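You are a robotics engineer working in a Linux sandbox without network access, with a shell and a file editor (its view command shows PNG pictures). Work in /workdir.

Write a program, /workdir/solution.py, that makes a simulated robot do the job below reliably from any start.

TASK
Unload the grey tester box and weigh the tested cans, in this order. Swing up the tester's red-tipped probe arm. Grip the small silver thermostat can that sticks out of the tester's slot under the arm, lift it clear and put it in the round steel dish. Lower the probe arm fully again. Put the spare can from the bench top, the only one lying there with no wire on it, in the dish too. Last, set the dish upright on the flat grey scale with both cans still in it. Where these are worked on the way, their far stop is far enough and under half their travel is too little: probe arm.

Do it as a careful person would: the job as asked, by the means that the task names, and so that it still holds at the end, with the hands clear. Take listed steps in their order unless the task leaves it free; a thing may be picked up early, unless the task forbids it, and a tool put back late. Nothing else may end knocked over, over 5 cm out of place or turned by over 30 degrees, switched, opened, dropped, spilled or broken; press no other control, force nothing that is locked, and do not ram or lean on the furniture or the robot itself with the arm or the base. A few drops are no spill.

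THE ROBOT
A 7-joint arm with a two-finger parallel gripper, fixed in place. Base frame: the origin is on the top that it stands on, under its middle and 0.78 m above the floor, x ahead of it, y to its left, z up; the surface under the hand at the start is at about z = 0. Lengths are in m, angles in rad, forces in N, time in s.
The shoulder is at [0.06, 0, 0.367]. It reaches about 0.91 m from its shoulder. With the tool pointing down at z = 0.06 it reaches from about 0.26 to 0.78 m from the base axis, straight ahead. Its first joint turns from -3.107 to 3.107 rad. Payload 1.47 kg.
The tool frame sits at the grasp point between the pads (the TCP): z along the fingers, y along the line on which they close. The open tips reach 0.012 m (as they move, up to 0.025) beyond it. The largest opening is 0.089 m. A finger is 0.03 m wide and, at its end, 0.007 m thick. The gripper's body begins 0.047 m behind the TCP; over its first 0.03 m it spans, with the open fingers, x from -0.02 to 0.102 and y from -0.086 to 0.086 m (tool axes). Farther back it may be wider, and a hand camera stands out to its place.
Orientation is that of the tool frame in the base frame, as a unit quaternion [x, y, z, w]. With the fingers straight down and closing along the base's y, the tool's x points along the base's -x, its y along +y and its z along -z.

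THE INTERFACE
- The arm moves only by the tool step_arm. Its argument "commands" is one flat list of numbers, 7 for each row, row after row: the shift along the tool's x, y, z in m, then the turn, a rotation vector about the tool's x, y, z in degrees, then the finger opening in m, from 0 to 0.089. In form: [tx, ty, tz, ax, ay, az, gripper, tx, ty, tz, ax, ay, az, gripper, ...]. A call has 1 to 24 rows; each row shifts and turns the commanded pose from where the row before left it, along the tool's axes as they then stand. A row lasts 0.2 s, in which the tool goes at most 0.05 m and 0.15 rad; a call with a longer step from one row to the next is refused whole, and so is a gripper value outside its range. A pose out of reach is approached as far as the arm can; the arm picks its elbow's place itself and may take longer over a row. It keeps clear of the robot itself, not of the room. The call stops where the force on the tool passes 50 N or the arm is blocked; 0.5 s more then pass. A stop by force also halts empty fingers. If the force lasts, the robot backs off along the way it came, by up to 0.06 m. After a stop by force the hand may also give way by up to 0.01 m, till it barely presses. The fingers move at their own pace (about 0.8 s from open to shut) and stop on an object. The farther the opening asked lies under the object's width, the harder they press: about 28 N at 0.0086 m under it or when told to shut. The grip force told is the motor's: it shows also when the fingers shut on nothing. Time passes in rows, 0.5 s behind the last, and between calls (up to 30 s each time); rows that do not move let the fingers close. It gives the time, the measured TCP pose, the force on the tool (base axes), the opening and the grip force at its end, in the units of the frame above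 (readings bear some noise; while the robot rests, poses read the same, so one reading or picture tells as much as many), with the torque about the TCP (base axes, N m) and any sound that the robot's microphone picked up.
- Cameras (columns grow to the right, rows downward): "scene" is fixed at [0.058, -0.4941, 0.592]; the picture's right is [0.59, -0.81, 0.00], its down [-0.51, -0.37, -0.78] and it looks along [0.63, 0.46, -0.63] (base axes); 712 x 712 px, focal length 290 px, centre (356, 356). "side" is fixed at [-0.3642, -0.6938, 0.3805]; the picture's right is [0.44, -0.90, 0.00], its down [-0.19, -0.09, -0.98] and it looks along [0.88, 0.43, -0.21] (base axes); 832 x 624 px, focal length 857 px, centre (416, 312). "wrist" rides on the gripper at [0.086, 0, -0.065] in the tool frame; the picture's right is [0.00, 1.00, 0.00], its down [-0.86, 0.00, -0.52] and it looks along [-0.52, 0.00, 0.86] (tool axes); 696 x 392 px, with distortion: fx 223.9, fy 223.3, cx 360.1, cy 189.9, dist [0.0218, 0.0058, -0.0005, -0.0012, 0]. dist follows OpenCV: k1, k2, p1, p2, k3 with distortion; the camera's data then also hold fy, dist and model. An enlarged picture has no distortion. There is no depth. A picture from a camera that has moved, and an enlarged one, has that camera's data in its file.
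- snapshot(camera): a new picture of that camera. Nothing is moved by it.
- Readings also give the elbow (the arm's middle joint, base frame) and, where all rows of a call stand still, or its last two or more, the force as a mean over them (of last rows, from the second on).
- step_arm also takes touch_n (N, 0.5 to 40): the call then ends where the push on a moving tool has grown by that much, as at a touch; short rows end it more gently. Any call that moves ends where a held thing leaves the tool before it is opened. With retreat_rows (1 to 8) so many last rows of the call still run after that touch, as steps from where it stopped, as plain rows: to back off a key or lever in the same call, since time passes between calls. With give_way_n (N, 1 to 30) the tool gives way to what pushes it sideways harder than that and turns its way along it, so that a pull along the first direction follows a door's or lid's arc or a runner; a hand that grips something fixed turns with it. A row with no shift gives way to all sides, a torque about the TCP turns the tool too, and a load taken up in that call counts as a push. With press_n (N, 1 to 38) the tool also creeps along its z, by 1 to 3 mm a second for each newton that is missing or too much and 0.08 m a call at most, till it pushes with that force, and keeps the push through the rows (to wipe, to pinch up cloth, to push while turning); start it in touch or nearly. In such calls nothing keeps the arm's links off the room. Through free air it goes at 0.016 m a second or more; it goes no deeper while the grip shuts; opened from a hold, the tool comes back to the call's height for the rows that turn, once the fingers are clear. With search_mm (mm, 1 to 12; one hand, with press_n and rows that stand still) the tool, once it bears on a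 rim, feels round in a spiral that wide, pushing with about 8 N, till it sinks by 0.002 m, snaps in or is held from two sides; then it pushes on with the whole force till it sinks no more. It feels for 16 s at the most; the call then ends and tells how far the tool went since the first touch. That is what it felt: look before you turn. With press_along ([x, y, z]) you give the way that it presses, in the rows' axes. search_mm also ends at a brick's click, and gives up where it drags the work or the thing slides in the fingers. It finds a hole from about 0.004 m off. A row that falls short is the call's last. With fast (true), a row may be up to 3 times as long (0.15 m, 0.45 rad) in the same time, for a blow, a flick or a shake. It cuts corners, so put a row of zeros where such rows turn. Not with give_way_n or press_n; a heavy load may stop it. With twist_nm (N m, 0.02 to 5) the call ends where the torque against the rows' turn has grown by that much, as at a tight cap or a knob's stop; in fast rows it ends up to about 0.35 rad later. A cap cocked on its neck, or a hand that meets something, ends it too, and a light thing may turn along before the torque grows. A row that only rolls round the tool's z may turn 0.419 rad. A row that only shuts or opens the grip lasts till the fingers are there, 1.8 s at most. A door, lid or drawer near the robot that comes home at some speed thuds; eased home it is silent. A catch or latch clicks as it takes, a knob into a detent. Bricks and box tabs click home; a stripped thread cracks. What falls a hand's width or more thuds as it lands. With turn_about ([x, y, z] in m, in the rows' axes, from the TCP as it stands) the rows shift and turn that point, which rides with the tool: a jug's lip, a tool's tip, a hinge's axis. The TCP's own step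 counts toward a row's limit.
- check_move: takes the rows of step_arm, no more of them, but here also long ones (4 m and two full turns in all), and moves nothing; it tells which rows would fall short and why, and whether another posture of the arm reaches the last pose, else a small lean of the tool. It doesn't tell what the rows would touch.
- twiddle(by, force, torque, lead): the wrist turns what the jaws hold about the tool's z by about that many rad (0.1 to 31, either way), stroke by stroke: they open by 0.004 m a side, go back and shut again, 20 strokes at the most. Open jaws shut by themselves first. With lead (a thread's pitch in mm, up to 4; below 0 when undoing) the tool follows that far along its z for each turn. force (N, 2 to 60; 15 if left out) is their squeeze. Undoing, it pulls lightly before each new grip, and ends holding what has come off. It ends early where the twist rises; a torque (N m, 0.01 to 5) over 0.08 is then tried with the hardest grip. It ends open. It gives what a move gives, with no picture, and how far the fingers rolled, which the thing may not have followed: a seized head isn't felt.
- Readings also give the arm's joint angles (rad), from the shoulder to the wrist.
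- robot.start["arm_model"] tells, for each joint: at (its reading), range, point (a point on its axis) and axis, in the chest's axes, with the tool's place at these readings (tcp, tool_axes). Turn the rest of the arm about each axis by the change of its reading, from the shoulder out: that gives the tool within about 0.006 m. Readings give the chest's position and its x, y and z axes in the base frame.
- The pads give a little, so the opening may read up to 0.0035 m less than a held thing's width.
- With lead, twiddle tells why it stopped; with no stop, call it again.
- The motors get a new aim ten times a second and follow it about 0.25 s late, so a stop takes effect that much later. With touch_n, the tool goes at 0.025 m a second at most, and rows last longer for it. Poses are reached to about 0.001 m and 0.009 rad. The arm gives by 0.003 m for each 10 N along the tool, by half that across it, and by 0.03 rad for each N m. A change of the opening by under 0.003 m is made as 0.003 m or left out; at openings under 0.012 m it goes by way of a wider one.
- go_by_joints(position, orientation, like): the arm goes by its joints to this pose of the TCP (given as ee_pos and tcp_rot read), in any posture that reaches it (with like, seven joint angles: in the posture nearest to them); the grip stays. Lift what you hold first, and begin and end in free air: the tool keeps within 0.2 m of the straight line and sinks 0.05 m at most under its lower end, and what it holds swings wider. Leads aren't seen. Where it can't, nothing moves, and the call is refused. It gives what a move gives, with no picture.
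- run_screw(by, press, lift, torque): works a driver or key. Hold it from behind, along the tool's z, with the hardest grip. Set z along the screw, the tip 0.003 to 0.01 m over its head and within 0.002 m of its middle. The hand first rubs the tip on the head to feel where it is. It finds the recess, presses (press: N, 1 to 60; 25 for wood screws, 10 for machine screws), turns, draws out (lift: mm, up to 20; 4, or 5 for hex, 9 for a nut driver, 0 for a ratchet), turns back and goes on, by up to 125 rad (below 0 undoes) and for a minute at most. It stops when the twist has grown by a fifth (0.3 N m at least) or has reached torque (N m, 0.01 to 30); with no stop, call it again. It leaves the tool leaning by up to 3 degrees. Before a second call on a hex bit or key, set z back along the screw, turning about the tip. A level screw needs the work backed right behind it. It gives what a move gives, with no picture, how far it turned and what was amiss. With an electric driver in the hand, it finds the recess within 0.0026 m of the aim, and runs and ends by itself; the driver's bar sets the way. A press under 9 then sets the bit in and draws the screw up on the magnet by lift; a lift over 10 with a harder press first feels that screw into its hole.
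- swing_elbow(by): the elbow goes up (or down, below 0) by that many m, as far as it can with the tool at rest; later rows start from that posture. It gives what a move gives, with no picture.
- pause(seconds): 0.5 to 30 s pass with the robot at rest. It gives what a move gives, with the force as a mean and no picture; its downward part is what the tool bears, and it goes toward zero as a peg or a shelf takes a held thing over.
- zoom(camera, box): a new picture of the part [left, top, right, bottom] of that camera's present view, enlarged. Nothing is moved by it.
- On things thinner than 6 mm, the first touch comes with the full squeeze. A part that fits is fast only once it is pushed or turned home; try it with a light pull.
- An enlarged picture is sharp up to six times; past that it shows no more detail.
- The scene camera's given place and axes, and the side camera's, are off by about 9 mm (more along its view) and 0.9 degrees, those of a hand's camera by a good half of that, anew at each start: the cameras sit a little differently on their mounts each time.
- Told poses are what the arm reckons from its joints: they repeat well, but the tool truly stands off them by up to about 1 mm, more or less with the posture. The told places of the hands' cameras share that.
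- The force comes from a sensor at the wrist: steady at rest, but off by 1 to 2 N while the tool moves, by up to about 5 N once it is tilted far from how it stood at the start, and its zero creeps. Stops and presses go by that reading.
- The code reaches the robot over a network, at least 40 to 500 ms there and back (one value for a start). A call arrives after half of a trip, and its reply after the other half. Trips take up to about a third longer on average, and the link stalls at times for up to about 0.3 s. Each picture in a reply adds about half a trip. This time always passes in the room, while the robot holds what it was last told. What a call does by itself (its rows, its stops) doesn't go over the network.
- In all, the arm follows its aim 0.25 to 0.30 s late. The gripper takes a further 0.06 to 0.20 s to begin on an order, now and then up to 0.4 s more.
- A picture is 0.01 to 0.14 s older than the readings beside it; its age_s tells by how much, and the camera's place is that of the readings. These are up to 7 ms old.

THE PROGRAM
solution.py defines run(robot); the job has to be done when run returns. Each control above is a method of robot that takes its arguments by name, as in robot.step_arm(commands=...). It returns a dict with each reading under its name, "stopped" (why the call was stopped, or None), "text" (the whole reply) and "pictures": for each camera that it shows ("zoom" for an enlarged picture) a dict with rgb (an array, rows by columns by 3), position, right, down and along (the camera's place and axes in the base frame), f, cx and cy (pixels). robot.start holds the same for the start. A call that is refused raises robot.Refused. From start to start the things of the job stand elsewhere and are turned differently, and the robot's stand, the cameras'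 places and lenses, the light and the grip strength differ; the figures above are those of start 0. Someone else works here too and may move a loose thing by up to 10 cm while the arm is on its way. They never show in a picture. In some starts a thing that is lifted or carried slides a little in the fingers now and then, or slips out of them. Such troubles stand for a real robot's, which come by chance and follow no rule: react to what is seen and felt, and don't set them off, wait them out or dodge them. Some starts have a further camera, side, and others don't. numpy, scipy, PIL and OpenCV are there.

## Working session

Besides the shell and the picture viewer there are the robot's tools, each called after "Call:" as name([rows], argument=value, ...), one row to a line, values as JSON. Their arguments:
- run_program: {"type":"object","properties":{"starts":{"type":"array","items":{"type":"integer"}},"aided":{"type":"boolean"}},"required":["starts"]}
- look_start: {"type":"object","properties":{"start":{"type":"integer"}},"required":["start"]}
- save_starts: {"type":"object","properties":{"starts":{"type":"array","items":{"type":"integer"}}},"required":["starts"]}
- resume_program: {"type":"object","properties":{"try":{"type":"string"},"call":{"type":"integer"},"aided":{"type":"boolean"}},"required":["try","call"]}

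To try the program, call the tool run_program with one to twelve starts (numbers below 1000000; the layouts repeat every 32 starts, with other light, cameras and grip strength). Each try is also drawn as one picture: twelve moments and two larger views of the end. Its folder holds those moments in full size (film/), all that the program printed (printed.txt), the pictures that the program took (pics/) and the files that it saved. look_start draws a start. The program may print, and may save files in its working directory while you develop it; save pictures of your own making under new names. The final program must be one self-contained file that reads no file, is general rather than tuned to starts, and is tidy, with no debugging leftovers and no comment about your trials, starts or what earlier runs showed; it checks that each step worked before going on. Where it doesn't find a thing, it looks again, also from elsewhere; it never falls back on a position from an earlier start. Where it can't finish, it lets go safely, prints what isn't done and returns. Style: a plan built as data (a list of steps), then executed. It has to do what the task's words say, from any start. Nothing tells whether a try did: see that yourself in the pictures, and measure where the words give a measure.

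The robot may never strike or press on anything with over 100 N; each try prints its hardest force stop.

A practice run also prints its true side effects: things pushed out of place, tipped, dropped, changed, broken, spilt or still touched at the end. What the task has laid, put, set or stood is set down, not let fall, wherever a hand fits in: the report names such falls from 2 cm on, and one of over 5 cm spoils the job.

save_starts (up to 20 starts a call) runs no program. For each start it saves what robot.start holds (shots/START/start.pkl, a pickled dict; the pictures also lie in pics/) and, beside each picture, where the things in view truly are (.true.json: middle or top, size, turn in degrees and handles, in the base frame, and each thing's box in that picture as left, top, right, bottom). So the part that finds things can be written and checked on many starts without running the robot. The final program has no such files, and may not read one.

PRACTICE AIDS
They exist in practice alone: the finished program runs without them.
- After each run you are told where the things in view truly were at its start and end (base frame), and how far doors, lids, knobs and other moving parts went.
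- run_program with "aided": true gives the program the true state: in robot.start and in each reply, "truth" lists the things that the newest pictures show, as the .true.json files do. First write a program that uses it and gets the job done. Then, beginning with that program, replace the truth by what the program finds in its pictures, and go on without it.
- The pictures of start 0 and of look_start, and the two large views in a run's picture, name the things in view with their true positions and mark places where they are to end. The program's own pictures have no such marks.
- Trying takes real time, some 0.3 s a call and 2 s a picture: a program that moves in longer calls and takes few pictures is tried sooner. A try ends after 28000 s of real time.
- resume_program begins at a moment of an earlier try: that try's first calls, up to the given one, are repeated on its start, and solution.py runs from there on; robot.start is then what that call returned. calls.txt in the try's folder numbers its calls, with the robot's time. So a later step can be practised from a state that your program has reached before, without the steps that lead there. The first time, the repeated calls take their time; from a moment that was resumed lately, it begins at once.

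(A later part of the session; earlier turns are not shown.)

```bash
cd /workdir && ls && ls runs/032_start24 runs/032_start24/pics && cat runs/032_start24/printed.txt
```

```text
__pycache__
body.py
body_collect.py
body_full.py
data.py
devlib.py
devopts.py
devopts_022.py
devtail.py
exp_tail.py
kin.py
mk.sh
mock.py
moved.py
pics
prep.py
pulls.py
rs.py
runs
shots
solution.py
solution_final1.py
src
src_final1
src_ok014
src_ok015
src_ok022
start0
summ.py
t2.py
t3.py
t4.py
t5.py
t6.py
t7.py
t8.py
t9.py
t_tester.py
tile.py
v
vw.py
runs/032_start24:
calls.txt
film
film.png
pics
printed.txt
solution.py

runs/032_start24/pics:
000_scene.json
000_scene.png
000_side.json
000_side.png
000_wrist.json
000_wrist.png
007_zoom.json
007_zoom.png
012_zoom.json
012_zoom.png
017_zoom.json
017_zoom.png
022_zoom.json
022_zoom.png
027_zoom.json
027_zoom.png
031_zoom.json
031_zoom.png
037_zoom.json
037_zoom.png
045_zoom.json
045_zoom.png
068_zoom.json
068_zoom.png
075_zoom.json
075_zoom.png
080_zoom.json
080_zoom.png
084_zoom.json
084_zoom.png
089_zoom.json
089_zoom.png
095_zoom.json
095_zoom.png
099_zoom.json
099_zoom.png
1001_zoom.json
1001_zoom.png
1005_zoom.json
1005_zoom.png
1009_zoom.json
1009_zoom.png
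1014_zoom.json
1014_zoom.png
1018_zoom.json
1018_zoom.png
1022_zoom.json
1022_zoom.png
1026_zoom.json
1026_zoom.png
1030_zoom.json
1030_zoom.png
1035_zoom.json
1035_zoom.png
1039_zoom.json
1039_zoom.png
1043_zoom.json
1043_zoom.png
1047_zoom.json
1047_zoom.png
104_zoom.json
104_zoom.png
1051_zoom.json
1051_zoom.png
1055_zoom.json
1055_zoom.png
1059_zoom.json
1059_zoom.png
1063_zoom.json
1063_zoom.png
1067_zoom.json
1067_zoom.png
1073_zoom.json
1073_zoom.png
1077_zoom.json
1077_zoom.png
1081_zoom.json
1081_zoom.png
1085_zoom.json
1085_zoom.png
1089_zoom.json
1089_zoom.png
108_zoom.json
108_zoom.png
1093_zoom.json
1093_zoom.png
1097_zoom.json
1097_zoom.png
1101_zoom.json
1101_zoom.png
1105_zoom.json
1105_zoom.png
1109_zoom.json
1109_zoom.png
1113_zoom.json
1113_zoom.png
1117_zoom.json
1117_zoom.png
1123_zoom.json
1123_zoom.png
1127_zoom.json
1127_zoom.png
1131_zoom.json
1131_zoom.png
1135_zoom.json
1135_zoom.png
1139_zoom.json
1139_zoom.png
1144_zoom.json
1144_zoom.png
1148_zoom.json
1148_zoom.png
1153_zoom.json
1153_zoom.png
1157_zoom.json
1157_zoom.png
115_zoom.json
115_zoom.png
1162_zoom.json
1162_zoom.png
1166_zoom.json
1166_zoom.png
1171_zoom.json
1171_zoom.png
1175_zoom.json
1175_zoom.png
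1179_zoom.json
1179_zoom.png
1183_zoom.json
1183_zoom.png
1187_zoom.json
1187_zoom.png
1191_zoom.json
1191_zoom.png
1195_zoom.json
1195_zoom.png
1199_zoom.json
1199_zoom.png
1203_zoom.json
1203_zoom.png
1207_zoom.json
1207_zoom.png
1211_zoom.json
1211_zoom.png
1215_zoom.json
1215_zoom.png
1219_zoom.json
1219_zoom.png
1223_zoom.json
1223_zoom.png
1228_zoom.json
1228_zoom.png
1233_zoom.json
1233_zoom.png
1237_zoom.json
1237_zoom.png
1241_zoom.json
1241_zoom.png
1245_zoom.json
1245_zoom.png
1249_zoom.json
1249_zoom.png
1253_zoom.json
1253_zoom.png
1257_zoom.json
1257_zoom.png
1261_zoom.json
1261_zoom.png
1266_zoom.json
1266_zoom.png
1270_zoom.json
1270_zoom.png
1274_zoom.json
1274_zoom.png
1278_zoom.json
1278_zoom.png
1282_zoom.json
1282_zoom.png
1286_zoom.json
1286_zoom.png
1291_zoom.json
1291_zoom.png
1295_zoom.json
1295_zoom.png
1299_zoom.json
1299_zoom.png
1303_zoom.json
1303_zoom.png
1307_zoom.json
1307_zoom.png
1311_zoom.json
1311_zoom.png
1316_zoom.json
1316_zoom.png
1320_zoom.json
1320_zoom.png
1324_zoom.json
1324_zoom.png
1328_zoom.json
1328_zoom.png
1332_zoom.json
1332_zoom.png
1337_zoom.json
1337_zoom.png
1341_zoom.json
1341_zoom.png
1346_zoom.json
1346_zoom.png
1350_zoom.json
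1350_zoom.png
1356_zoom.json
1356_zoom.png
1360_zoom.json
1360_zoom.png
139_zoom.json
139_zoom.png
151_zoom.json
151_zoom.png
156_zoom.json
156_zoom.png
162_zoom.json
162_zoom.png
184_zoom.json
184_zoom.png
189_zoom.json
189_zoom.png
193_zoom.json
193_zoom.png
198_zoom.json
198_zoom.png
202_zoom.json
202_zoom.png
207_zoom.json
207_zoom.png
211_zoom.json
211_zoom.png
216_zoom.json
216_zoom.png
220_zoom.json
220_zoom.png
224_zoom.json
224_zoom.png
229_zoom.json
229_zoom.png
233_zoom.json
233_zoom.png
237_zoom.json
237_zoom.png
242_zoom.json
242_zoom.png
246_zoom.json
246_zoom.png
251_zoom.json
251_zoom.png
256_zoom.json
256_zoom.png
260_zoom.json
260_zoom.png
264_zoom.json
264_zoom.png
268_zoom.json
268_zoom.png
273_zoom.json
273_zoom.png
277_zoom.json
277_zoom.png
281_zoom.json
281_zoom.png
285_zoom.json
285_zoom.png
291_zoom.json
291_zoom.png
295_zoom.json
295_zoom.png
299_zoom.json
299_zoom.png
303_zoom.json
303_zoom.png
308_zoom.json
308_zoom.png
312_zoom.json
312_zoom.png
316_zoom.json
316_zoom.png
320_zoom.json
320_zoom.png
325_zoom.json
325_zoom.png
329_zoom.json
329_zoom.png
333_zoom.json
333_zoom.png
337_zoom.json
337_zoom.png
343_zoom.json
343_zoom.png
347_zoom.json
347_zoom.png
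351_zoom.json
351_zoom.png
356_zoom.json
356_zoom.png
360_zoom.json
360_zoom.png
365_zoom.json
365_zoom.png
369_zoom.json
369_zoom.png
374_zoom.json
374_zoom.png
379_zoom.json
379_zoom.png
383_zoom.json
383_zoom.png
387_zoom.json
387_zoom.png
391_zoom.json
391_zoom.png
395_zoom.json
395_zoom.png
400_zoom.json
400_zoom.png
404_zoom.json
404_zoom.png
408_zoom.json
408_zoom.png
412_zoom.json
412_zoom.png
417_zoom.json
417_zoom.png
421_zoom.json
421_zoom.png
425_zoom.json
425_zoom.png
429_zoom.json
429_zoom.png
433_zoom.json
433_zoom.png
437_zoom.json
437_zoom.png
442_zoom.json
442_zoom.png
446_zoom.json
446_zoom.png
451_zoom.json
451_zoom.png
455_zoom.json
455_zoom.png
459_zoom.json
459_zoom.png
464_zoom.json
464_zoom.png
468_zoom.json
468_zoom.png
472_zoom.json
472_zoom.png
476_zoom.json
476_zoom.png
480_zoom.json
480_zoom.png
484_zoom.json
484_zoom.png
490_zoom.json
490_zoom.png
494_zoom.json
494_zoom.png
498_zoom.json
498_zoom.png
502_zoom.json
502_zoom.png
507_zoom.json
507_zoom.png
511_zoom.json
511_zoom.png
515_zoom.json
515_zoom.png
519_zoom.json
519_zoom.png
523_zoom.json
523_zoom.png
527_zoom.json
527_zoom.png
531_zoom.json
531_zoom.png
535_zoom.json
535_zoom.png
541_zoom.json
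541_zoom.png
545_zoom.json
545_zoom.png
549_zoom.json
549_zoom.png
554_zoom.json
554_zoom.png
558_zoom.json
558_zoom.png
563_zoom.json
563_zoom.png
567_zoom.json
567_zoom.png
572_zoom.json
572_zoom.png
576_zoom.json
576_zoom.png
580_zoom.json
580_zoom.png
584_zoom.json
584_zoom.png
589_zoom.json
589_zoom.png
593_zoom.json
593_zoom.png
597_zoom.json
597_zoom.png
601_zoom.json
601_zoom.png
605_zoom.json
605_zoom.png
609_zoom.json
609_zoom.png
613_zoom.json
613_zoom.png
618_zoom.json
618_zoom.png
622_zoom.json
622_zoom.png
626_zoom.json
626_zoom.png
630_zoom.json
630_zoom.png
634_zoom.json
634_zoom.png
638_zoom.json
638_zoom.png
642_zoom.json
642_zoom.png
647_zoom.json
647_zoom.png
652_zoom.json
652_zoom.png
656_zoom.json
656_zoom.png
660_zoom.json
660_zoom.png
664_zoom.json
664_zoom.png
668_zoom.json
668_zoom.png
672_zoom.json
672_zoom.png
676_zoom.json
676_zoom.png
680_zoom.json
680_zoom.png
685_zoom.json
685_zoom.png
690_zoom.json
690_zoom.png
694_zoom.json
694_zoom.png
698_zoom.json
698_zoom.png
702_zoom.json
702_zoom.png
706_zoom.json
706_zoom.png
711_zoom.json
711_zoom.png
715_zoom.json
715_zoom.png
719_zoom.json
719_zoom.png
723_zoom.json
723_zoom.png
727_zoom.json
727_zoom.png
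731_zoom.json
731_zoom.png
735_zoom.json
735_zoom.png
739_zoom.json
739_zoom.png
743_zoom.json
743_zoom.png
748_zoom.json
748_zoom.png
752_zoom.json
752_zoom.png
756_zoom.json
756_zoom.png
760_zoom.json
760_zoom.png
764_zoom.json
764_zoom.png
768_zoom.json
768_zoom.png
773_zoom.json
773_zoom.png
777_zoom.json
777_zoom.png
782_zoom.json
782_zoom.png
786_zoom.json
786_zoom.png
790_zoom.json
790_zoom.png
795_zoom.json
795_zoom.png
799_zoom.json
799_zoom.png
803_zoom.json
803_zoom.png
807_zoom.json
807_zoom.png
811_zoom.json
811_zoom.png
815_zoom.json
815_zoom.png
819_zoom.json
819_zoom.png
823_zoom.json
823_zoom.png
827_zoom.json
827_zoom.png
831_zoom.json
831_zoom.png
836_zoom.json
836_zoom.png
841_zoom.json
841_zoom.png
845_zoom.json
845_zoom.png
849_zoom.json
849_zoom.png
853_zoom.json
853_zoom.png
857_zoom.json
857_zoom.png
861_zoom.json
861_zoom.png
865_zoom.json
865_zoom.png
869_zoom.json
869_zoom.png
873_zoom.json
873_zoom.png
879_zoom.json
879_zoom.png
883_zoom.json
883_zoom.png
887_zoom.json
887_zoom.png
891_zoom.json
891_zoom.png
895_zoom.json
895_zoom.png
899_zoom.json
899_zoom.png
903_zoom.json
903_zoom.png
907_zoom.json
907_zoom.png
911_zoom.json
911_zoom.png
915_zoom.json
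915_zoom.png
920_zoom.json
920_zoom.png
924_zoom.json
924_zoom.png
929_zoom.json
929_zoom.png
933_zoom.json
933_zoom.png
937_zoom.json
937_zoom.png
941_zoom.json
941_zoom.png
945_zoom.json
945_zoom.png
950_zoom.json
950_zoom.png
954_zoom.json
954_zoom.png
960_zoom.json
960_zoom.png
964_zoom.json
964_zoom.png
969_zoom.json
969_zoom.png
973_zoom.json
973_zoom.png
977_zoom.json
977_zoom.png
981_zoom.json
981_zoom.png
985_zoom.json
985_zoom.png
989_zoom.json
989_zoom.png
993_zoom.json
993_zoom.png
997_zoom.json
997_zoom.png
Done: find the tester
Done: look over the bench
Done: swing up the probe arm
Done: put the tester's can in the dish
Done: lower the probe arm
put the spare can in the dish: no can without a wire was found
put the spare can in the dish: no can without a wire was found
put the spare can in the dish: no can without a wire was found
put the spare can in the dish: no can without a wire was found
put the spare can in the dish: no can without a wire was found
put the spare can in the dish: no can without a wire was found
Not done: put the spare can in the dish; set the dish on the scale; move the hand clear
```

```bash
cd /workdir && cat src/10_base.py src/20_view.py
```

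```text
"""Unload the tester, put both cans in the steel dish and set the dish on the scale.

Everything is found with the wrist camera, whose mount is first calibrated on the tester.
The job is the list PLAN at the end; each step checks its own result.
"""
from collections import namedtuple
from contextlib import suppress

import cv2
import numpy as np
from scipy.optimize import least_squares
from scipy.spatial.transform import Rotation

UP = np.array([0.0, 0.0, 1.0])


class Trouble(Exception):
    """A step cannot be finished."""


class OutOfReach(Trouble):
    """None of the poses that would do is clear and in reach."""


def unit(vector):
    vector = np.asarray(vector, float)
    return vector / np.linalg.norm(vector)


def level(point, z=0.0):
    return np.array([point[0], point[1], z])


def span(point):
    """Horizontal length."""
    return float(np.hypot(point[0], point[1]))


def heading(yaw):
    return np.array([np.cos(yaw), np.sin(yaw), 0.0])


def bearing(vector):
    return float(np.arctan2(vector[1], vector[0]))


def turn(axis, angle):
    return Rotation.from_rotvec(unit(axis) * angle).as_matrix()


def axes_from(z, x):
    """The frame with this z axis and its x axis as near to x as can be."""
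    z = unit(z)
    x = unit(x - z * np.dot(x, z))
    return np.column_stack([x, np.cross(z, x), z])


def grid(*ranges):
    return np.stack(np.meshgrid(*ranges, indexing="ij"), -1).reshape(-1, len(ranges))


# ---------------------------------------------------------------- pictures

class View:
    """An enlarged wrist picture; mount is the camera's error on the hand (shift, turn)."""

    def __init__(self, picture, mount):
        self.rgb = cv2.GaussianBlur(picture["rgb"].astype(np.float32), (0, 0), 0.7)
        self.f = picture["f"]
        self.middle = np.array([picture["cx"], picture["cy"]])
        self.told_place = np.array(picture["position"])
        self.told_axes = axes_from(picture["along"], np.array(picture["right"]))
        self.fields = {}
        self.set_mount(mount)

    def set_mount(self, mount):
        self.place = self.told_place + self.told_axes @ mount[:3]
        self.axes = self.told_axes @ Rotation.from_rotvec(mount[3:]).as_matrix()

    def project(self, points):
        local = (points - self.place) @ self.axes
        return self.middle + self.f * local[..., :2] / np.maximum(local[..., 2:], 1e-3)

    def shows(self, points, border=2):
        pixels = self.project(points)
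        size = np.array(self.rgb.shape[1::-1])
        return np.all((pixels > border) & (pixels < size - 1 - border), axis=-1)

    def on_level(self, pixel, z):
        ray = self.axes @ np.append((pixel - self.middle) / self.f, 1.0)
        return self.place + ray * (z - self.place[2]) / ray[2]

    def scale_at(self, point):
        """Pixels per metre."""
        return self.f / np.dot(point - self.place, self.axes[:, 2])

    def sample(self, points, image=None):
        """Bilinear values at points of shape (rows, columns, 3)."""
        pixels = self.project(points).astype(np.float32)
        return cv2.remap(self.rgb if image is None else image, pixels, None, cv2.INTER_LINEAR,
                         borderMode=cv2.BORDER_REPLICATE)

    def edges(self, point):
        """The picture's edge field, smoothed over about half a millimetre at this point."""
        blur = max(0.7, round(0.0005 * self.scale_at(point) * 2) / 2)
        if blur not in self.fields:
            self.fields[blur] = edge_field(self.rgb, blur)
        return self.fields[blur]


class Patch:
    """A level square of sample points; its columns run along yaw."""

    def __init__(self, centre, half, step, yaw=0.0):
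        ticks = np.arange(-round(half / step), round(half / step) + 1) * step
        self.step = step
        self.points = (centre + ticks[None, :, None] * heading(yaw)
                       + ticks[:, None, None] * heading(yaw + np.pi / 2))
```

```bash
cd /workdir && cat src/30_tester.py src/40_outline.py
```

```text
# ---------------------------------------------------------------- the tester

# Tester frame: origin under the hinge, x along the hinge towards the panel, y to the back.
# Its coloured round parts, by colour channel: middle and radius.
RED, GREEN, BLUE = 0, 1, 2
MARKS = {RED: ((0.0, -0.079, 0.0905), 0.009), GREEN: ((0.06, -0.009, 0.0525), 0.0065),
         BLUE: ((0.06, -0.069, 0.0545), 0.0105)}
HINGE = np.array([0.0, 0.0, 0.08])
PROBE_DOWN, PROBE_UP = np.radians(-3), np.radians(100)


class Tester:
    def __init__(self, x, y, yaw):
        self.origin, self.yaw = np.array([x, y, 0.0]), yaw
        self.axes = turn(UP, yaw)
        self.side, self.back = self.axes[:, 0], self.axes[:, 1]

    def at(self, local):
        return self.origin + np.asarray(local) @ self.axes.T

    def local(self, points):
        return (points - self.origin) @ self.axes

    def on_probe(self, local, angle):
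        """Where points of the lowered probe arm are when it stands at this angle."""
        return self.at(HINGE + (local - HINGE) @ turn((1, 0, 0), PROBE_DOWN - angle).T)


def colour_purity(rgb, channel):
    """How far each pixel is of a primary colour; copper and brass do not count as red."""
    rival = {RED: rgb[..., GREEN], GREEN: rgb[..., [RED, BLUE]].max(-1), BLUE: rgb[..., RED]}[channel]
    purity = (rgb[..., channel] - rival) / (rgb[..., channel] + 15)
    if channel == RED:
        purity[rgb[..., GREEN] - rgb[..., BLUE] > 0.22 * (rgb[..., RED] - rgb[..., BLUE])] = 0
    return purity


def colour_spots(view, channel):
    """Middle and radius, in pixels, of each compact spot of a primary colour."""
    purity, spots = colour_purity(view.rgb, channel), []
    for least in {RED: (0.25, 0.15), GREEN: (0.15, 0.25, 0.08), BLUE: (0.4, 0.3, 0.5, 0.18)}[channel]:
        mask = (purity > least).astype(np.uint8)
        for outline in cv2.findContours(mask, cv2.RETR_EXTERNAL, cv2.CHAIN_APPROX_NONE)[0]:
            hull = cv2.moments(cv2.convexHull(outline))
            if hull["m00"] > max(10, 0.35 * np.pi * cv2.minEnclosingCircle(outline)[1] ** 2):
                middle = np.array([hull["m10"], hull["m01"]]) / hull["m00"]
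                spots.append((middle, np.sqrt(hull["m00"] / np.pi) + 0.5))
    return spots


def mark_places(view, channel):
    """Pixel and place of each spot that has a mark's size at the mark's height."""
    middle, radius = MARKS[channel]
    found = []
    for pixel, size in colour_spots(view, channel):
        place = view.on_level(pixel, middle[2])
        ratio = size / view.scale_at(place) / radius
        fits = view.shows(place, 1.15 * size) and 0.8 < ratio < (1.9 if channel == RED else 1.5)
        if fits and all(span(place - other) > radius for _, other in found):
            found.append((pixel, place))
    return found


def spot_tester(view):
    """The tester, roughly, from its red knob and blue key; None if it is not in view."""
    offset = np.subtract(MARKS[BLUE][0], MARKS[RED][0])
    pairs = [(abs(span(key - knob) - span(offset)), knob, key)
             for _, knob in mark_places(view, RED) for _, key in mark_places(view, BLUE)]
    miss, knob, key = min(pairs, key=lambda pair: pair[0], default=(np.inf, None, None))
    if miss > 0.008:
        return None
    yaw = bearing(key - knob) - bearing(offset)
    return Tester(*(knob - turn(UP, yaw) @ MARKS[RED][0])[:2], yaw)


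def calibrate(views, rough):
    """Fit the camera's mount and the tester's pose together; gives both and the misfit."""
    seen = []
    for view in views:
        for channel, (middle, _) in MARKS.items():
            seen += [(view, middle, pixel) for pixel, place in mark_places(view, channel)
                     if span(place - rough.at(middle)) < 0.025]

    def misfit(values):
        tester = Tester(*values[6:])
        for view in views:
            view.set_mount(values[:6])
        errors = [(view.project(tester.at(middle)) - pixel) / view.scale_at(tester.at(middle))
                  for view, middle, pixel in seen]
        return np.concatenate([*errors, values[:3] * 0.1, values[3:6] * 0.05])

    if len(seen) < 8:
        return np.zeros(6), rough, np.inf
    fit = least_squares(misfit, [0] * 6 + [*rough.origin[:2], rough.yaw], loss="soft_l1", f_scale=0.0005)
    return fit.x[:6], Tester(*fit.x[6:]), float(np.sqrt(np.mean(misfit(fit.x) ** 2)))


def probe_angle(view, tester):
    """The angle at which the probe arm's knob best covers what is red; None if it covers too little."""
    middle, radius = MARKS[RED]
    knob = np.array([middle + radius * heading(yaw) + z * UP
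                     for yaw, z in grid(np.arange(0, 2 * np.pi, np.pi / 12), np.linspace(-0.01, 0.01, 6))])
    angles = np.radians(np.arange(-10, 110, 0.5))
    red = np.clip((colour_purity(view.rgb, RED) - 0.06) / 0.14, 0, 1)
    cover = view.sample(np.array([tester.on_probe(knob, angle) for angle in angles]), red).mean(1)
    best = (cover > cover.max() - 0.05) & (np.abs(angles - angles[cover.argmax()]) < 0.15)
    return np.clip(angles[best].mean(), PROBE_DOWN, PROBE_UP) if cover.max() > 0.6 else None


# ---------------------------------------------------------------- finding things by their edges

# A thing's pose; its place is the middle of its foot. Score: how well its edges show, 0 to about 1.
Found = namedtuple("Found", "shape place yaw score")


class Shape:
    """A thing's edges as short strokes: four sides of its top, and those of a box's walls."""

    def __init__(self, sides, size, yaws, step, walls=False):
        self.sides, self.size, self.height, self.yaws, self.step = sides, size, size[2], yaws, step
        self.strokes = np.concatenate(sides)
        self.faces = np.tile(UP, (len(self.strokes), 2, 1))
        if walls:
            self.add_walls()

    def add_walls(self):
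        corners = rectangle(*self.size[:2])
        for index in range(4):
            before, here, after = corners[index - 1], corners[index], corners[(index + 1) % 4]
            wall, last_wall = unit(np.cross(after - here, UP)), unit(np.cross(here - before, UP))
            for start, end, faces in ((here, after, (wall, wall)),
                                      (here, here + self.height * UP, (wall, last_wall))):
                strokes = line_strokes(start, end, 0.002)
                self.strokes = np.concatenate([self.strokes, strokes])
                self.faces = np.concatenate([self.faces, np.tile(faces, (len(strokes), 1, 1))])


def rectangle(length, width, z=0.0):
    return np.array([[x * length / 2, y * width / 2, z] for x, y in ((-1, -1), (1, -1), (1, 1), (-1, 1))])


def line_strokes(start, end, every, trim=0.0007):
    way = unit(end - start)
    points = np.linspace(start + trim * way, end - trim * way, round(np.linalg.norm(end - start) / every) + 1)
    return np.stack([points[:-1], points[1:]], 1)


def box_sides(length, width, height, every, trim=0.0007):
    corners = rectangle(length, width, height)
    return [line_strokes(corners[index - 1], corners[index], every, trim) for index in range(4)]


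def ring_sides(radius, height):
    points = np.array([radius * heading(yaw) + height * UP for yaw in np.linspace(0, 2 * np.pi, 161)])
    return np.split(np.stack([points[:-1], points[1:]], 1), 4)


CANS = [Shape(box_sides(*size, 0.001), size, np.arange(0, np.pi, np.pi / 20), 0.001, walls=True)
        for size in ((0.03, 0.009, 0.018), (0.03, 0.018, 0.009))]
DISH = Shape(ring_sides(0.0745, 0.041), (0.149, 0.149, 0.042), [0.0], 0.002)
SCALE = Shape(box_sides(0.17, 0.22, 0.018, 0.003, 0.018), (0.17, 0.22, 0.018), np.arange(0, np.pi, np.pi / 48), 0.005)


def edge_field(rgb, blur):
    """Edge direction at doubled angle, two channels; about 1 long at an edge, 0 where it is smooth."""
    image = np.log(cv2.GaussianBlur(rgb, (0, 0), blur) + 25)
    slope = cv2.Sobel(image, -1, 1, 0) + 1j * cv2.Sobel(image, -1, 0, 1)
    tensor = (slope ** 2).mean(-1)
    size = np.abs(tensor)
    faint = 5 * np.median(size) + (0.05 / blur) ** 2
    field = tensor / (0.6 * size + 0.6 * cv2.GaussianBlur(size, (0, 0), 2 * blur) + faint)
    return np.dstack([field.real, field.imag]).astype(np.float32)


def sweep(view, shape, centre, half, count):
    """The best places of a shape's top within half of centre, on centre's level."""
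    reach = np.abs(shape.strokes[..., :2]).max() * 1.5
    points = Patch(centre + shape.height * UP, half + reach, shape.step).points
    shown = view.shows(points)
    if shown.sum() < 100:
        return []
    left, top, width, height = cv2.boundingRect(shown.astype(np.uint8))
    points, shown = (array[top:top + height, left:left + width] for array in (points, shown))
    field = edge_field(view.sample(points), 0.7) * shown[..., None]
    field = cv2.split(cv2.GaussianBlur(field, (0, 0), 0.6))
    radius = int(reach / shape.step) + 1
    best, best_yaw = np.zeros(shown.shape, np.float32), np.zeros(shown.shape)
    for yaw in shape.yaws:
        total = 0
        for side in shape.sides:
            ends = (side[..., 0] + 1j * side[..., 1]) * np.exp(1j * yaw) / shape.step
            middle, way = ends.mean(1), ends[:, 1] - ends[:, 0]
            kernel = np.zeros((2 * radius + 1,) * 2, complex)
            cells = tuple(np.round(part).astype(int) + radius for part in (middle.imag, middle.real))
            np.add.at(kernel, cells, -(way / abs(way)) ** 2 / len(side))
            response = sum(cv2.filter2D(channel, -1, part.astype(np.float32), borderType=cv2.BORDER_CONSTANT)
                           for channel, part in zip(field, (kernel.real, kernel.imag)))
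            total = total + np.sqrt(np.maximum(response, 0)) / 4
        best_yaw[total > best] = yaw
        best = np.maximum(best, total)
    best[np.abs(points - centre)[..., :2].max(-1) > half] = 0
    peaks = np.argwhere((best == cv2.dilate(best, np.ones((11, 11)))) & (best > 0.3))
    found = [Found(shape, level(points[r, c], centre[2]), best_yaw[r, c], best[r, c] ** 2) for r, c in peaks]
    return sorted(found, key=lambda thing: -thing.score)[:count]


def edge_match(view, guess, poses):
    """How well the edges show in a view for each pose (shift in x and y, turn) about a guess."""
    shape = guess.shape
    eye = (view.place - guess.place - shape.strokes.mean(1)[:, None] @ turn(UP, guess.yaw).T)
    facing = ((shape.faces @ turn(UP, guess.yaw).T) * eye).sum(-1) / np.linalg.norm(eye, axis=-1)
    strokes = shape.strokes[facing.max(1) > 0.12]
    turns = Rotation.from_euler("z", guess.yaw + poses[:, 2]).as_matrix()
    points = np.einsum("pij,sej->psei", turns, strokes) + guess.place + (poses * (1, 1, 0))[:, None, None]
    ends = view.project(points)
    way = (ends[:, :, 1] - ends[:, :, 0]) @ (1, 1j)
    field = view.sample(points.mean(2), view.edges(guess.place)) @ (1, 1j)
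    on_top = strokes[:, :, 2].min(1) > shape.height - 0.002
    weight = abs(way) * np.where(on_top, 1.0, 0.5) / abs(way).mean(1, keepdims=True)
    match = -(field * np.conj(way / abs(way)) ** 2).real * view.shows(points.mean(2))
    return (match * weight).sum(1) / weight.sum(1)


def refine(views, guess, slack=0.004):
    """The pose near a guess whose edges fit all views best."""
    twist = 0.0 if len(guess.shape.yaws) == 1 else 1.3 * guess.shape.yaws[1]
    for shrink in (1, 0.3, 0.1):
        ticks = np.linspace(-1, 1, 11 if shrink == 1 else 7) * shrink
        poses = grid(ticks * slack, ticks * slack, np.unique(ticks * twist))
        scores = np.mean([edge_match(view, guess, poses) for view in views], 0)
        x, y, yaw = poses[scores.argmax()]
        guess = Found(guess.shape, guess.place + (x, y, 0), guess.yaw + yaw, float(scores.max()))
    return guess


def refine_apart(views, guess):
    """Like refine, for a thing that only some of the views show clearly."""
    *_, second, best = sorted((refine([view], guess, 0.002) for view in views), key=lambda thing: thing.score)
    return best._replace(score=0.7 * best.score + 0.3 * second.score)


def distinct(found):
    """The best of each group of finds that overlap, best first."""
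    def covers(thing, point):
        local = (point - thing.place) @ turn(UP, thing.yaw)
        return np.all(np.abs(local[:2]) < np.divide(thing.shape.size[:2], 2) + 0.002)

    kept = []
    for thing in sorted(found, key=lambda thing: -thing.score):
        if not any(covers(other, thing.place) or covers(thing, other.place) for other in kept):
            kept.append(thing)
    return kept


def best_fit(views, shape, centre, half, count=2):
    guesses = [guess for view in views for guess in sweep(view, shape, centre, half, count)]
    return max((refine(views, guess) for guess in guesses), key=lambda thing: thing.score, default=None)


def wire_strength(views, can):
    """How clearly a thin bright line leaves the middle of either long side of a can."""
    side, offset, slant = grid([-1, 1], np.arange(-0.004, 0.0041, 0.0007), np.arange(-0.5, 0.51, 0.1)).T
    ways = np.array([heading(yaw) for yaw in can.yaw + side * np.pi / 2 + slant])[:, None]
    roots = can.place + 0.006 * UP + offset[:, None, None] * heading(can.yaw)
    lines = roots + np.linspace(0.008, 0.04, 33)[:, None] * ways
    strengths = [0.0]
    for view in views:
        if view.shows(can.place, -30):
            left, middle, right = (np.log(view.sample(lines + shift * np.cross(UP, ways)).mean(-1) + 25)
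                                   for shift in (-0.0022, 0, 0.0022))
            ridge = middle - np.maximum(left, right)
            strengths += [np.percentile(part, 30, axis=1).max() for part in (ridge[:, :20], ridge[:, 10:])]
    return float(max(strengths))


def scale_pan(views, scale):
    """The middle of the weighing pan, which lies away from the end with the dark tare button."""
    def button(sign):
        axes = turn(UP, scale.yaw) * sign
        spots = [Patch(scale.place + axes @ (x, -0.086, 0) + scale.shape.height * UP, 0.006, 0.001).points
                 for x in (0.055, -0.055)]
        return np.mean([np.log(np.median(view.sample(spots[1])) / (np.median(view.sample(spots[0])) + 1) + 1e-3)
                        for view in views])

    sign = max((1, -1), key=button)
    return scale.place + sign * 0.018 * heading(scale.yaw + np.pi / 2) + scale.shape.height * UP, button(sign)
```

```bash
cd /workdir && cat src/50_hand.py
```

```text
# ---------------------------------------------------------------- the hand and the room it needs

Pose = namedtuple("Pose", "place axes")

OPEN, TIP = 0.089, 0.025  # widest opening; how far the nearly shut fingertips reach past the TCP
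CAMERA = np.array([0.086, 0.0, -0.065])
CAMERA_AXES = axes_from([-0.5176, 0.0, 0.8556], np.array([0.0, 1.0, 0.0]))
GAZE = np.array([-np.sin(0.22), 0.0, np.cos(0.22)])  # middle of the view that the fingers leave free
DOWN = axes_from(-UP, heading(0))


def shifted(pose, shift):
    return Pose(pose.place + shift, pose.axes)


def backed(pose, distance):
    return shifted(pose, -distance * pose.axes[:, 2])


def tips_at(point, axes):
    return Pose(point - TIP * axes[:, 2], axes)


def turned(pose, pivot, angle):
    """The pose turned about an upright axis through pivot."""
    spin = turn(UP, angle)
    return Pose(pivot + spin @ (pose.place - pivot), spin @ pose.axes)


def to_polar(pose):
    """Radius, bearing and height of a pose, then the tool's lean (two parts) and its roll."""
    own = turn(UP, -bearing(pose.place)) @ pose.axes
    lean = Rotation.align_vectors([own[:, 2]], [-UP])[0]
    roll = bearing(lean.inv().apply(own[:, 0]))
    return np.array([span(pose.place), bearing(pose.place), pose.place[2], *lean.as_rotvec()[:2], roll])


def from_polar(values):
    radius, yaw, z, *lean, roll = values
    axes = turn(UP, yaw) @ Rotation.from_rotvec([*lean, 0]).as_matrix() @ turn(UP, roll) @ DOWN
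    return Pose(radius * heading(yaw) + z * UP, axes)


def box_skin(low, high, every):
    points = grid(*(np.linspace(a, b, int(np.ceil((b - a) / every)) + 1) for a, b in zip(low, high)))
    return points[(np.isclose(points, low) | np.isclose(points, high)).any(1)]


def hand_skin(opening):
    """Points on the fingers, the gripper's body and the camera, in the tool frame."""
    gap = opening / 2
    finger = np.concatenate([
        box_skin((-0.015, gap, -0.012), (0.015, gap + 0.007, TIP - 0.001), 0.004),
        box_skin((-0.008, gap + 0.007, -0.012), (0.008, gap + 0.013, 0.016), 0.005),
        box_skin((-0.014, gap, -0.03), (0.014, gap + 0.02, -0.012), 0.006),
        box_skin((-0.013, gap, -0.05), (0.013, gap + 0.036, -0.03), 0.007),
        box_skin((-0.007, gap + 0.036, -0.07), (0.007, gap + 0.051, -0.04), 0.007)])
    return np.concatenate([
        finger, finger * (1, -1, 1),
        box_skin((-0.022, -0.052, -0.08), (0.027, 0.052, -0.047), 0.008),
        box_skin((-0.04, -0.052, -0.2), (0.04, 0.052, -0.08), 0.016),
        box_skin((-0.062, -0.018, -0.125), (-0.04, 0.018, -0.075), 0.012),
        box_skin((0.027, -0.007, -0.11), (0.07, 0.007, -0.07), 0.01),
        box_skin((0.068, -0.015, -0.088), (0.104, 0.015, -0.052), 0.009)])


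class Block:
    """A box in the way, given by two corners in its own frame."""

    def __init__(self, low, high, origin=(0, 0, 0), axes=np.eye(3)):
        self.middle, self.half = origin + axes @ np.add(low, high) / 2, np.subtract(high, low) / 2
        self.axes = axes

    def distance(self, points):
        beyond = np.abs((points - self.middle) @ self.axes) - self.half
        return (np.linalg.norm(np.maximum(beyond, 0), axis=1) + np.minimum(beyond.max(1), 0)).min()


LITTER = Block((-2, -2, -1), (2, 2, 0.035))  # whatever may lie about on the bench


class DishWall:
    def __init__(self, foot):
        self.foot = foot

    def distance(self, points):
        local = points - self.foot
        low, high = np.array([0.057, 0.006]), np.array([0.073, 0.040])
        section = np.column_stack([np.hypot(local[:, 0], local[:, 1]), local[:, 2]]) - low
        share = np.clip(section @ (high - low) / np.sum((high - low) ** 2), 0, 1)
        return np.linalg.norm(section - share[:, None] * (high - low), axis=1).min() - 0.002


def clearance(poses, skin, obstacles):
    """The least distance from a body carried through these poses to any obstacle."""
    points = np.concatenate([pose.place + skin @ pose.axes.T for pose in poses])
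    return min(obstacle.distance(points) for obstacle in obstacles)


class ArmModel:
    """The arm's geometry as the robot tells it."""

    def __init__(self, start):
        model = start["arm_model"]
        self.at, self.range = np.array(model["at"]), np.array(model["range"])
        self.points = np.array(model["point"]) + start["chest position"]
        self.hinges = np.array([unit(axis) for axis in model["axis"]])
        axes = Rotation.from_matrix(np.transpose(model["tool_axes"])).as_matrix()
        self.tool = Pose(np.array(model["tcp"]) + start["chest position"], axes)
        shoulder, elbow, wrist = self.points[[1, 3, 5]]
        self.length = np.linalg.norm(elbow - shoulder) + np.linalg.norm(wrist - elbow)
        self.wrist = (wrist - self.tool.place) @ axes

    def tool_pose(self, angles):
        place, axes = self.tool
        spins = Rotation.from_rotvec(self.hinges * (angles - self.at)[:, None]).as_matrix()
        for point, spin in zip(self.points[::-1], spins[::-1]):
            place, axes = point + spin @ (place - point), spin @ axes
        return Pose(place, axes)

    def angles(self, pose, like=None):
        """Joint angles for a pose, near like or else with the elbow up; None if there are none."""
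        weights = 0.001
        if like is None:
            like = np.array([bearing(pose.place), 0, 0, 2.0, 0, 0.8, -to_polar(pose)[5]])
            weights = np.array([1, 0.1, 2, 0.1, 0.7, 0.1, 0.2]) * 0.001

        def misfit(angles):
            place, axes = self.tool_pose(angles)
            twist = Rotation.from_matrix(axes @ pose.axes.T).as_rotvec()
            return np.concatenate([place - pose.place, 0.2 * twist, weights * (angles - like)])

        low, high = self.range.T + [[0.02], [-0.02]]
        fit = least_squares(misfit, np.clip(like, low, high), bounds=(low, high), gtol=1e-10, max_nfev=60)
        return fit.x if np.linalg.norm(fit.fun[:6]) < 0.001 else None

    def at_ease(self, pose):
        """Whether the arm takes this pose neither stretched, nor folded, nor wound up."""
        shoulder = (self.points[1] - pose.place) @ pose.axes
        reach = np.hypot(shoulder[2] - self.wrist[2], span(shoulder) - span(self.wrist))
        return 0.15 < reach < self.length - 0.016 and abs(to_polar(pose)[5]) < 2.4


class Hand:
    """Moves the tool.

    aim is the commanded pose; load holds points on a carried thing, left_at where the last one left the hand.
    """

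    def __init__(self, robot):
        self.robot, self.reading = robot, robot.start
        self.model = ArmModel(robot.start)
        self.aim, self.opening = self.pose(), OPEN
        self.load = self.left_at = None

    def pose(self):
        return Pose(np.array(self.reading["ee_pos"]), Rotation.from_quat(self.reading["tcp_rot"]).as_matrix())

    def width(self):
        return self.reading["opening"]

    def strain(self):
        """The force on the tool and the torque about it."""
        return np.array([self.reading["force"], self.reading["wrist_torque"]])

    def upward_force(self):
        return self.reading["force"][2]

    def skin(self, opening=None):
        skin = hand_skin(self.opening if opening is None else opening)
        return skin if self.load is None else np.concatenate([skin, self.load])

    def rows(self, poses, step, twist):
        rows, (place, axes) = [], self.aim
        for goal in poses:
            spin = Rotation.from_matrix(axes.T @ goal.axes).as_rotvec()
            count = max(1, int(np.ceil(max(np.linalg.norm(goal.place - place) / step, np.linalg.norm(spin) / twist))))
            for _ in range(count):
                rows.append([*(axes.T @ (goal.place - place) / count), *np.degrees(spin / count), self.opening])
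                axes = axes @ Rotation.from_rotvec(spin / count).as_matrix()
            place, axes = goal
        return np.array(rows)

    def can_reach(self, poses):
        reply = self.robot.check_move(commands=self.rows(poses, np.inf, np.inf).ravel().tolist())
        return "would fall short" not in reply

    def note(self, reading, goal):
        """Take in the reply to a move; False if the robot stopped on the way."""
        self.reading = reading
        self.aim = self.pose() if reading["stopped"] else goal
        if self.load is not None and self.width() < 0.001:
            self.load, self.left_at = None, self.pose().place
            raise Trouble("it slipped out of the fingers")
        return not reading["stopped"]

    def send(self, poses, step, twist=0.12, **options):
        """Go through the poses on straight lines; False if the robot stopped on the way."""
        rows = self.rows(poses, step, twist)
        return all(self.note(self.robot.step_arm(commands=rows[first:first + 24].ravel().tolist(), **options),
                             poses[-1]) for first in range(0, len(rows), 24))

    def move(self, goal, step=0.02):
        """Go straight through free air, and make up for what is left over at the end."""
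        for _ in range(3):
            if not self.send([goal], step):
                raise Trouble(f"the arm was stopped: {self.reading['stopped']}")
            place, axes = self.pose()
            miss = np.linalg.norm(place - goal.place)
            if miss < 0.0025 and Rotation.from_matrix(axes.T @ goal.axes).magnitude() < 0.025:
                return
            self.aim = self.pose()
        if miss > 0.006:
            raise Trouble("a pose was out of reach")

    def feel(self, goal, force, step=0.003):
        """Go straight towards a pose until something is touched; gives the distance left."""
        way = unit(goal.place - self.aim.place)
        left = np.inf
        while not self.send([goal], step, touch_n=force):
            before, left = left, max(0.0, float(np.dot(goal.place - self.pose().place, way)))
            self.aim = shifted(goal, -left * way)
            if left > before - 0.0015 or left < 0.001:
                return left
        return 0.0

    def grip(self, opening):
        self.opening = opening
        self.send([self.aim], 1.0)

    def take(self, opening):
        """Shut the fingers on a thing, and follow where it draws the hand along their closing line."""
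        before, line = self.pose().place, self.aim.axes[:, 1]
        self.grip(opening)
        self.send([shifted(self.aim, line * np.dot(self.pose().place - before, line))], 1.0)

    def draw_up(self, height, idle):
        """Lift in short pulls that give way sideways and to twist, so that a thing cannot jam in its seat.

        idle is the strain that the wrist reads when nothing is touched.
        """
        start = self.aim.place
        for count in range(16):
            force, torque = self.strain() - idle
            pull = 0.0 if count < 7 and abs(torque[2]) > 0.06 else 0.0024
            eased = turned(self.aim, self.aim.place, 0.025 * torque[2])
            self.send([shifted(eased, pull * UP + 0.0004 * level(force))], 0.0009)
            if self.pose().place[2] > start[2] + 0.01:
                break
        self.send([Pose(start + height * UP, self.aim.axes)], 0.006)

    def let_go(self, opening):
        self.load, self.left_at = None, self.pose().place
        self.grip(opening)

    def swing(self, goal, angles, leg=0.8):
        """Go by the joints to a pose in this posture, leg by leg; False if the robot finds no way."""
        now = np.array(self.reading["joint angles"])
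        legs = np.linspace(now, angles, int(np.abs(angles - now)[:6].max() / leg) + 2)[1:]
        for pose, like in zip([*map(self.model.tool_pose, legs[:-1]), goal], legs):
            try:
                reading = self.robot.go_by_joints(position=pose.place.tolist(), like=like.tolist(),
                                                  orientation=Rotation.from_matrix(pose.axes).as_quat().tolist())
            except self.robot.Refused:
                return False
            if not self.note(reading, pose):
                raise Trouble(f"the arm was stopped: {reading['stopped']}")
        return True

    def cross_to(self, goal, obstacles):
        """Rise no more than is needed and go to over a pose, elbow up; False if there is no clear way."""
        skin = self.skin(max(self.opening, self.width()))
        for height in (0.09, 0.11, 0.13, 0.15, 0.18, 0.22, 0.27, 0.36, 0.5, 0.58):
            start, end = (shifted(pose, max(0.0, height - pose.place[2]) * UP) for pose in (self.aim, goal))
            first, last = self.model.angles(start, np.array(self.reading["joint angles"])), self.model.angles(end)
            if first is None or last is None:
                continue
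            down = [Pose(place, goal.axes) for place in np.linspace(end.place, goal.place, 8)]
            if (clearance(map(self.model.tool_pose, np.linspace(first, last, 25)), skin, obstacles + [LITTER]) > 0.012
                    and clearance(down, skin, obstacles) > 0.004):
                if height > self.aim.place[2] or self.load is None and abs(self.width() - self.opening) > 0.003:
                    self.move(start, 0.04)
                return self.swing(end, last)
        return False
```

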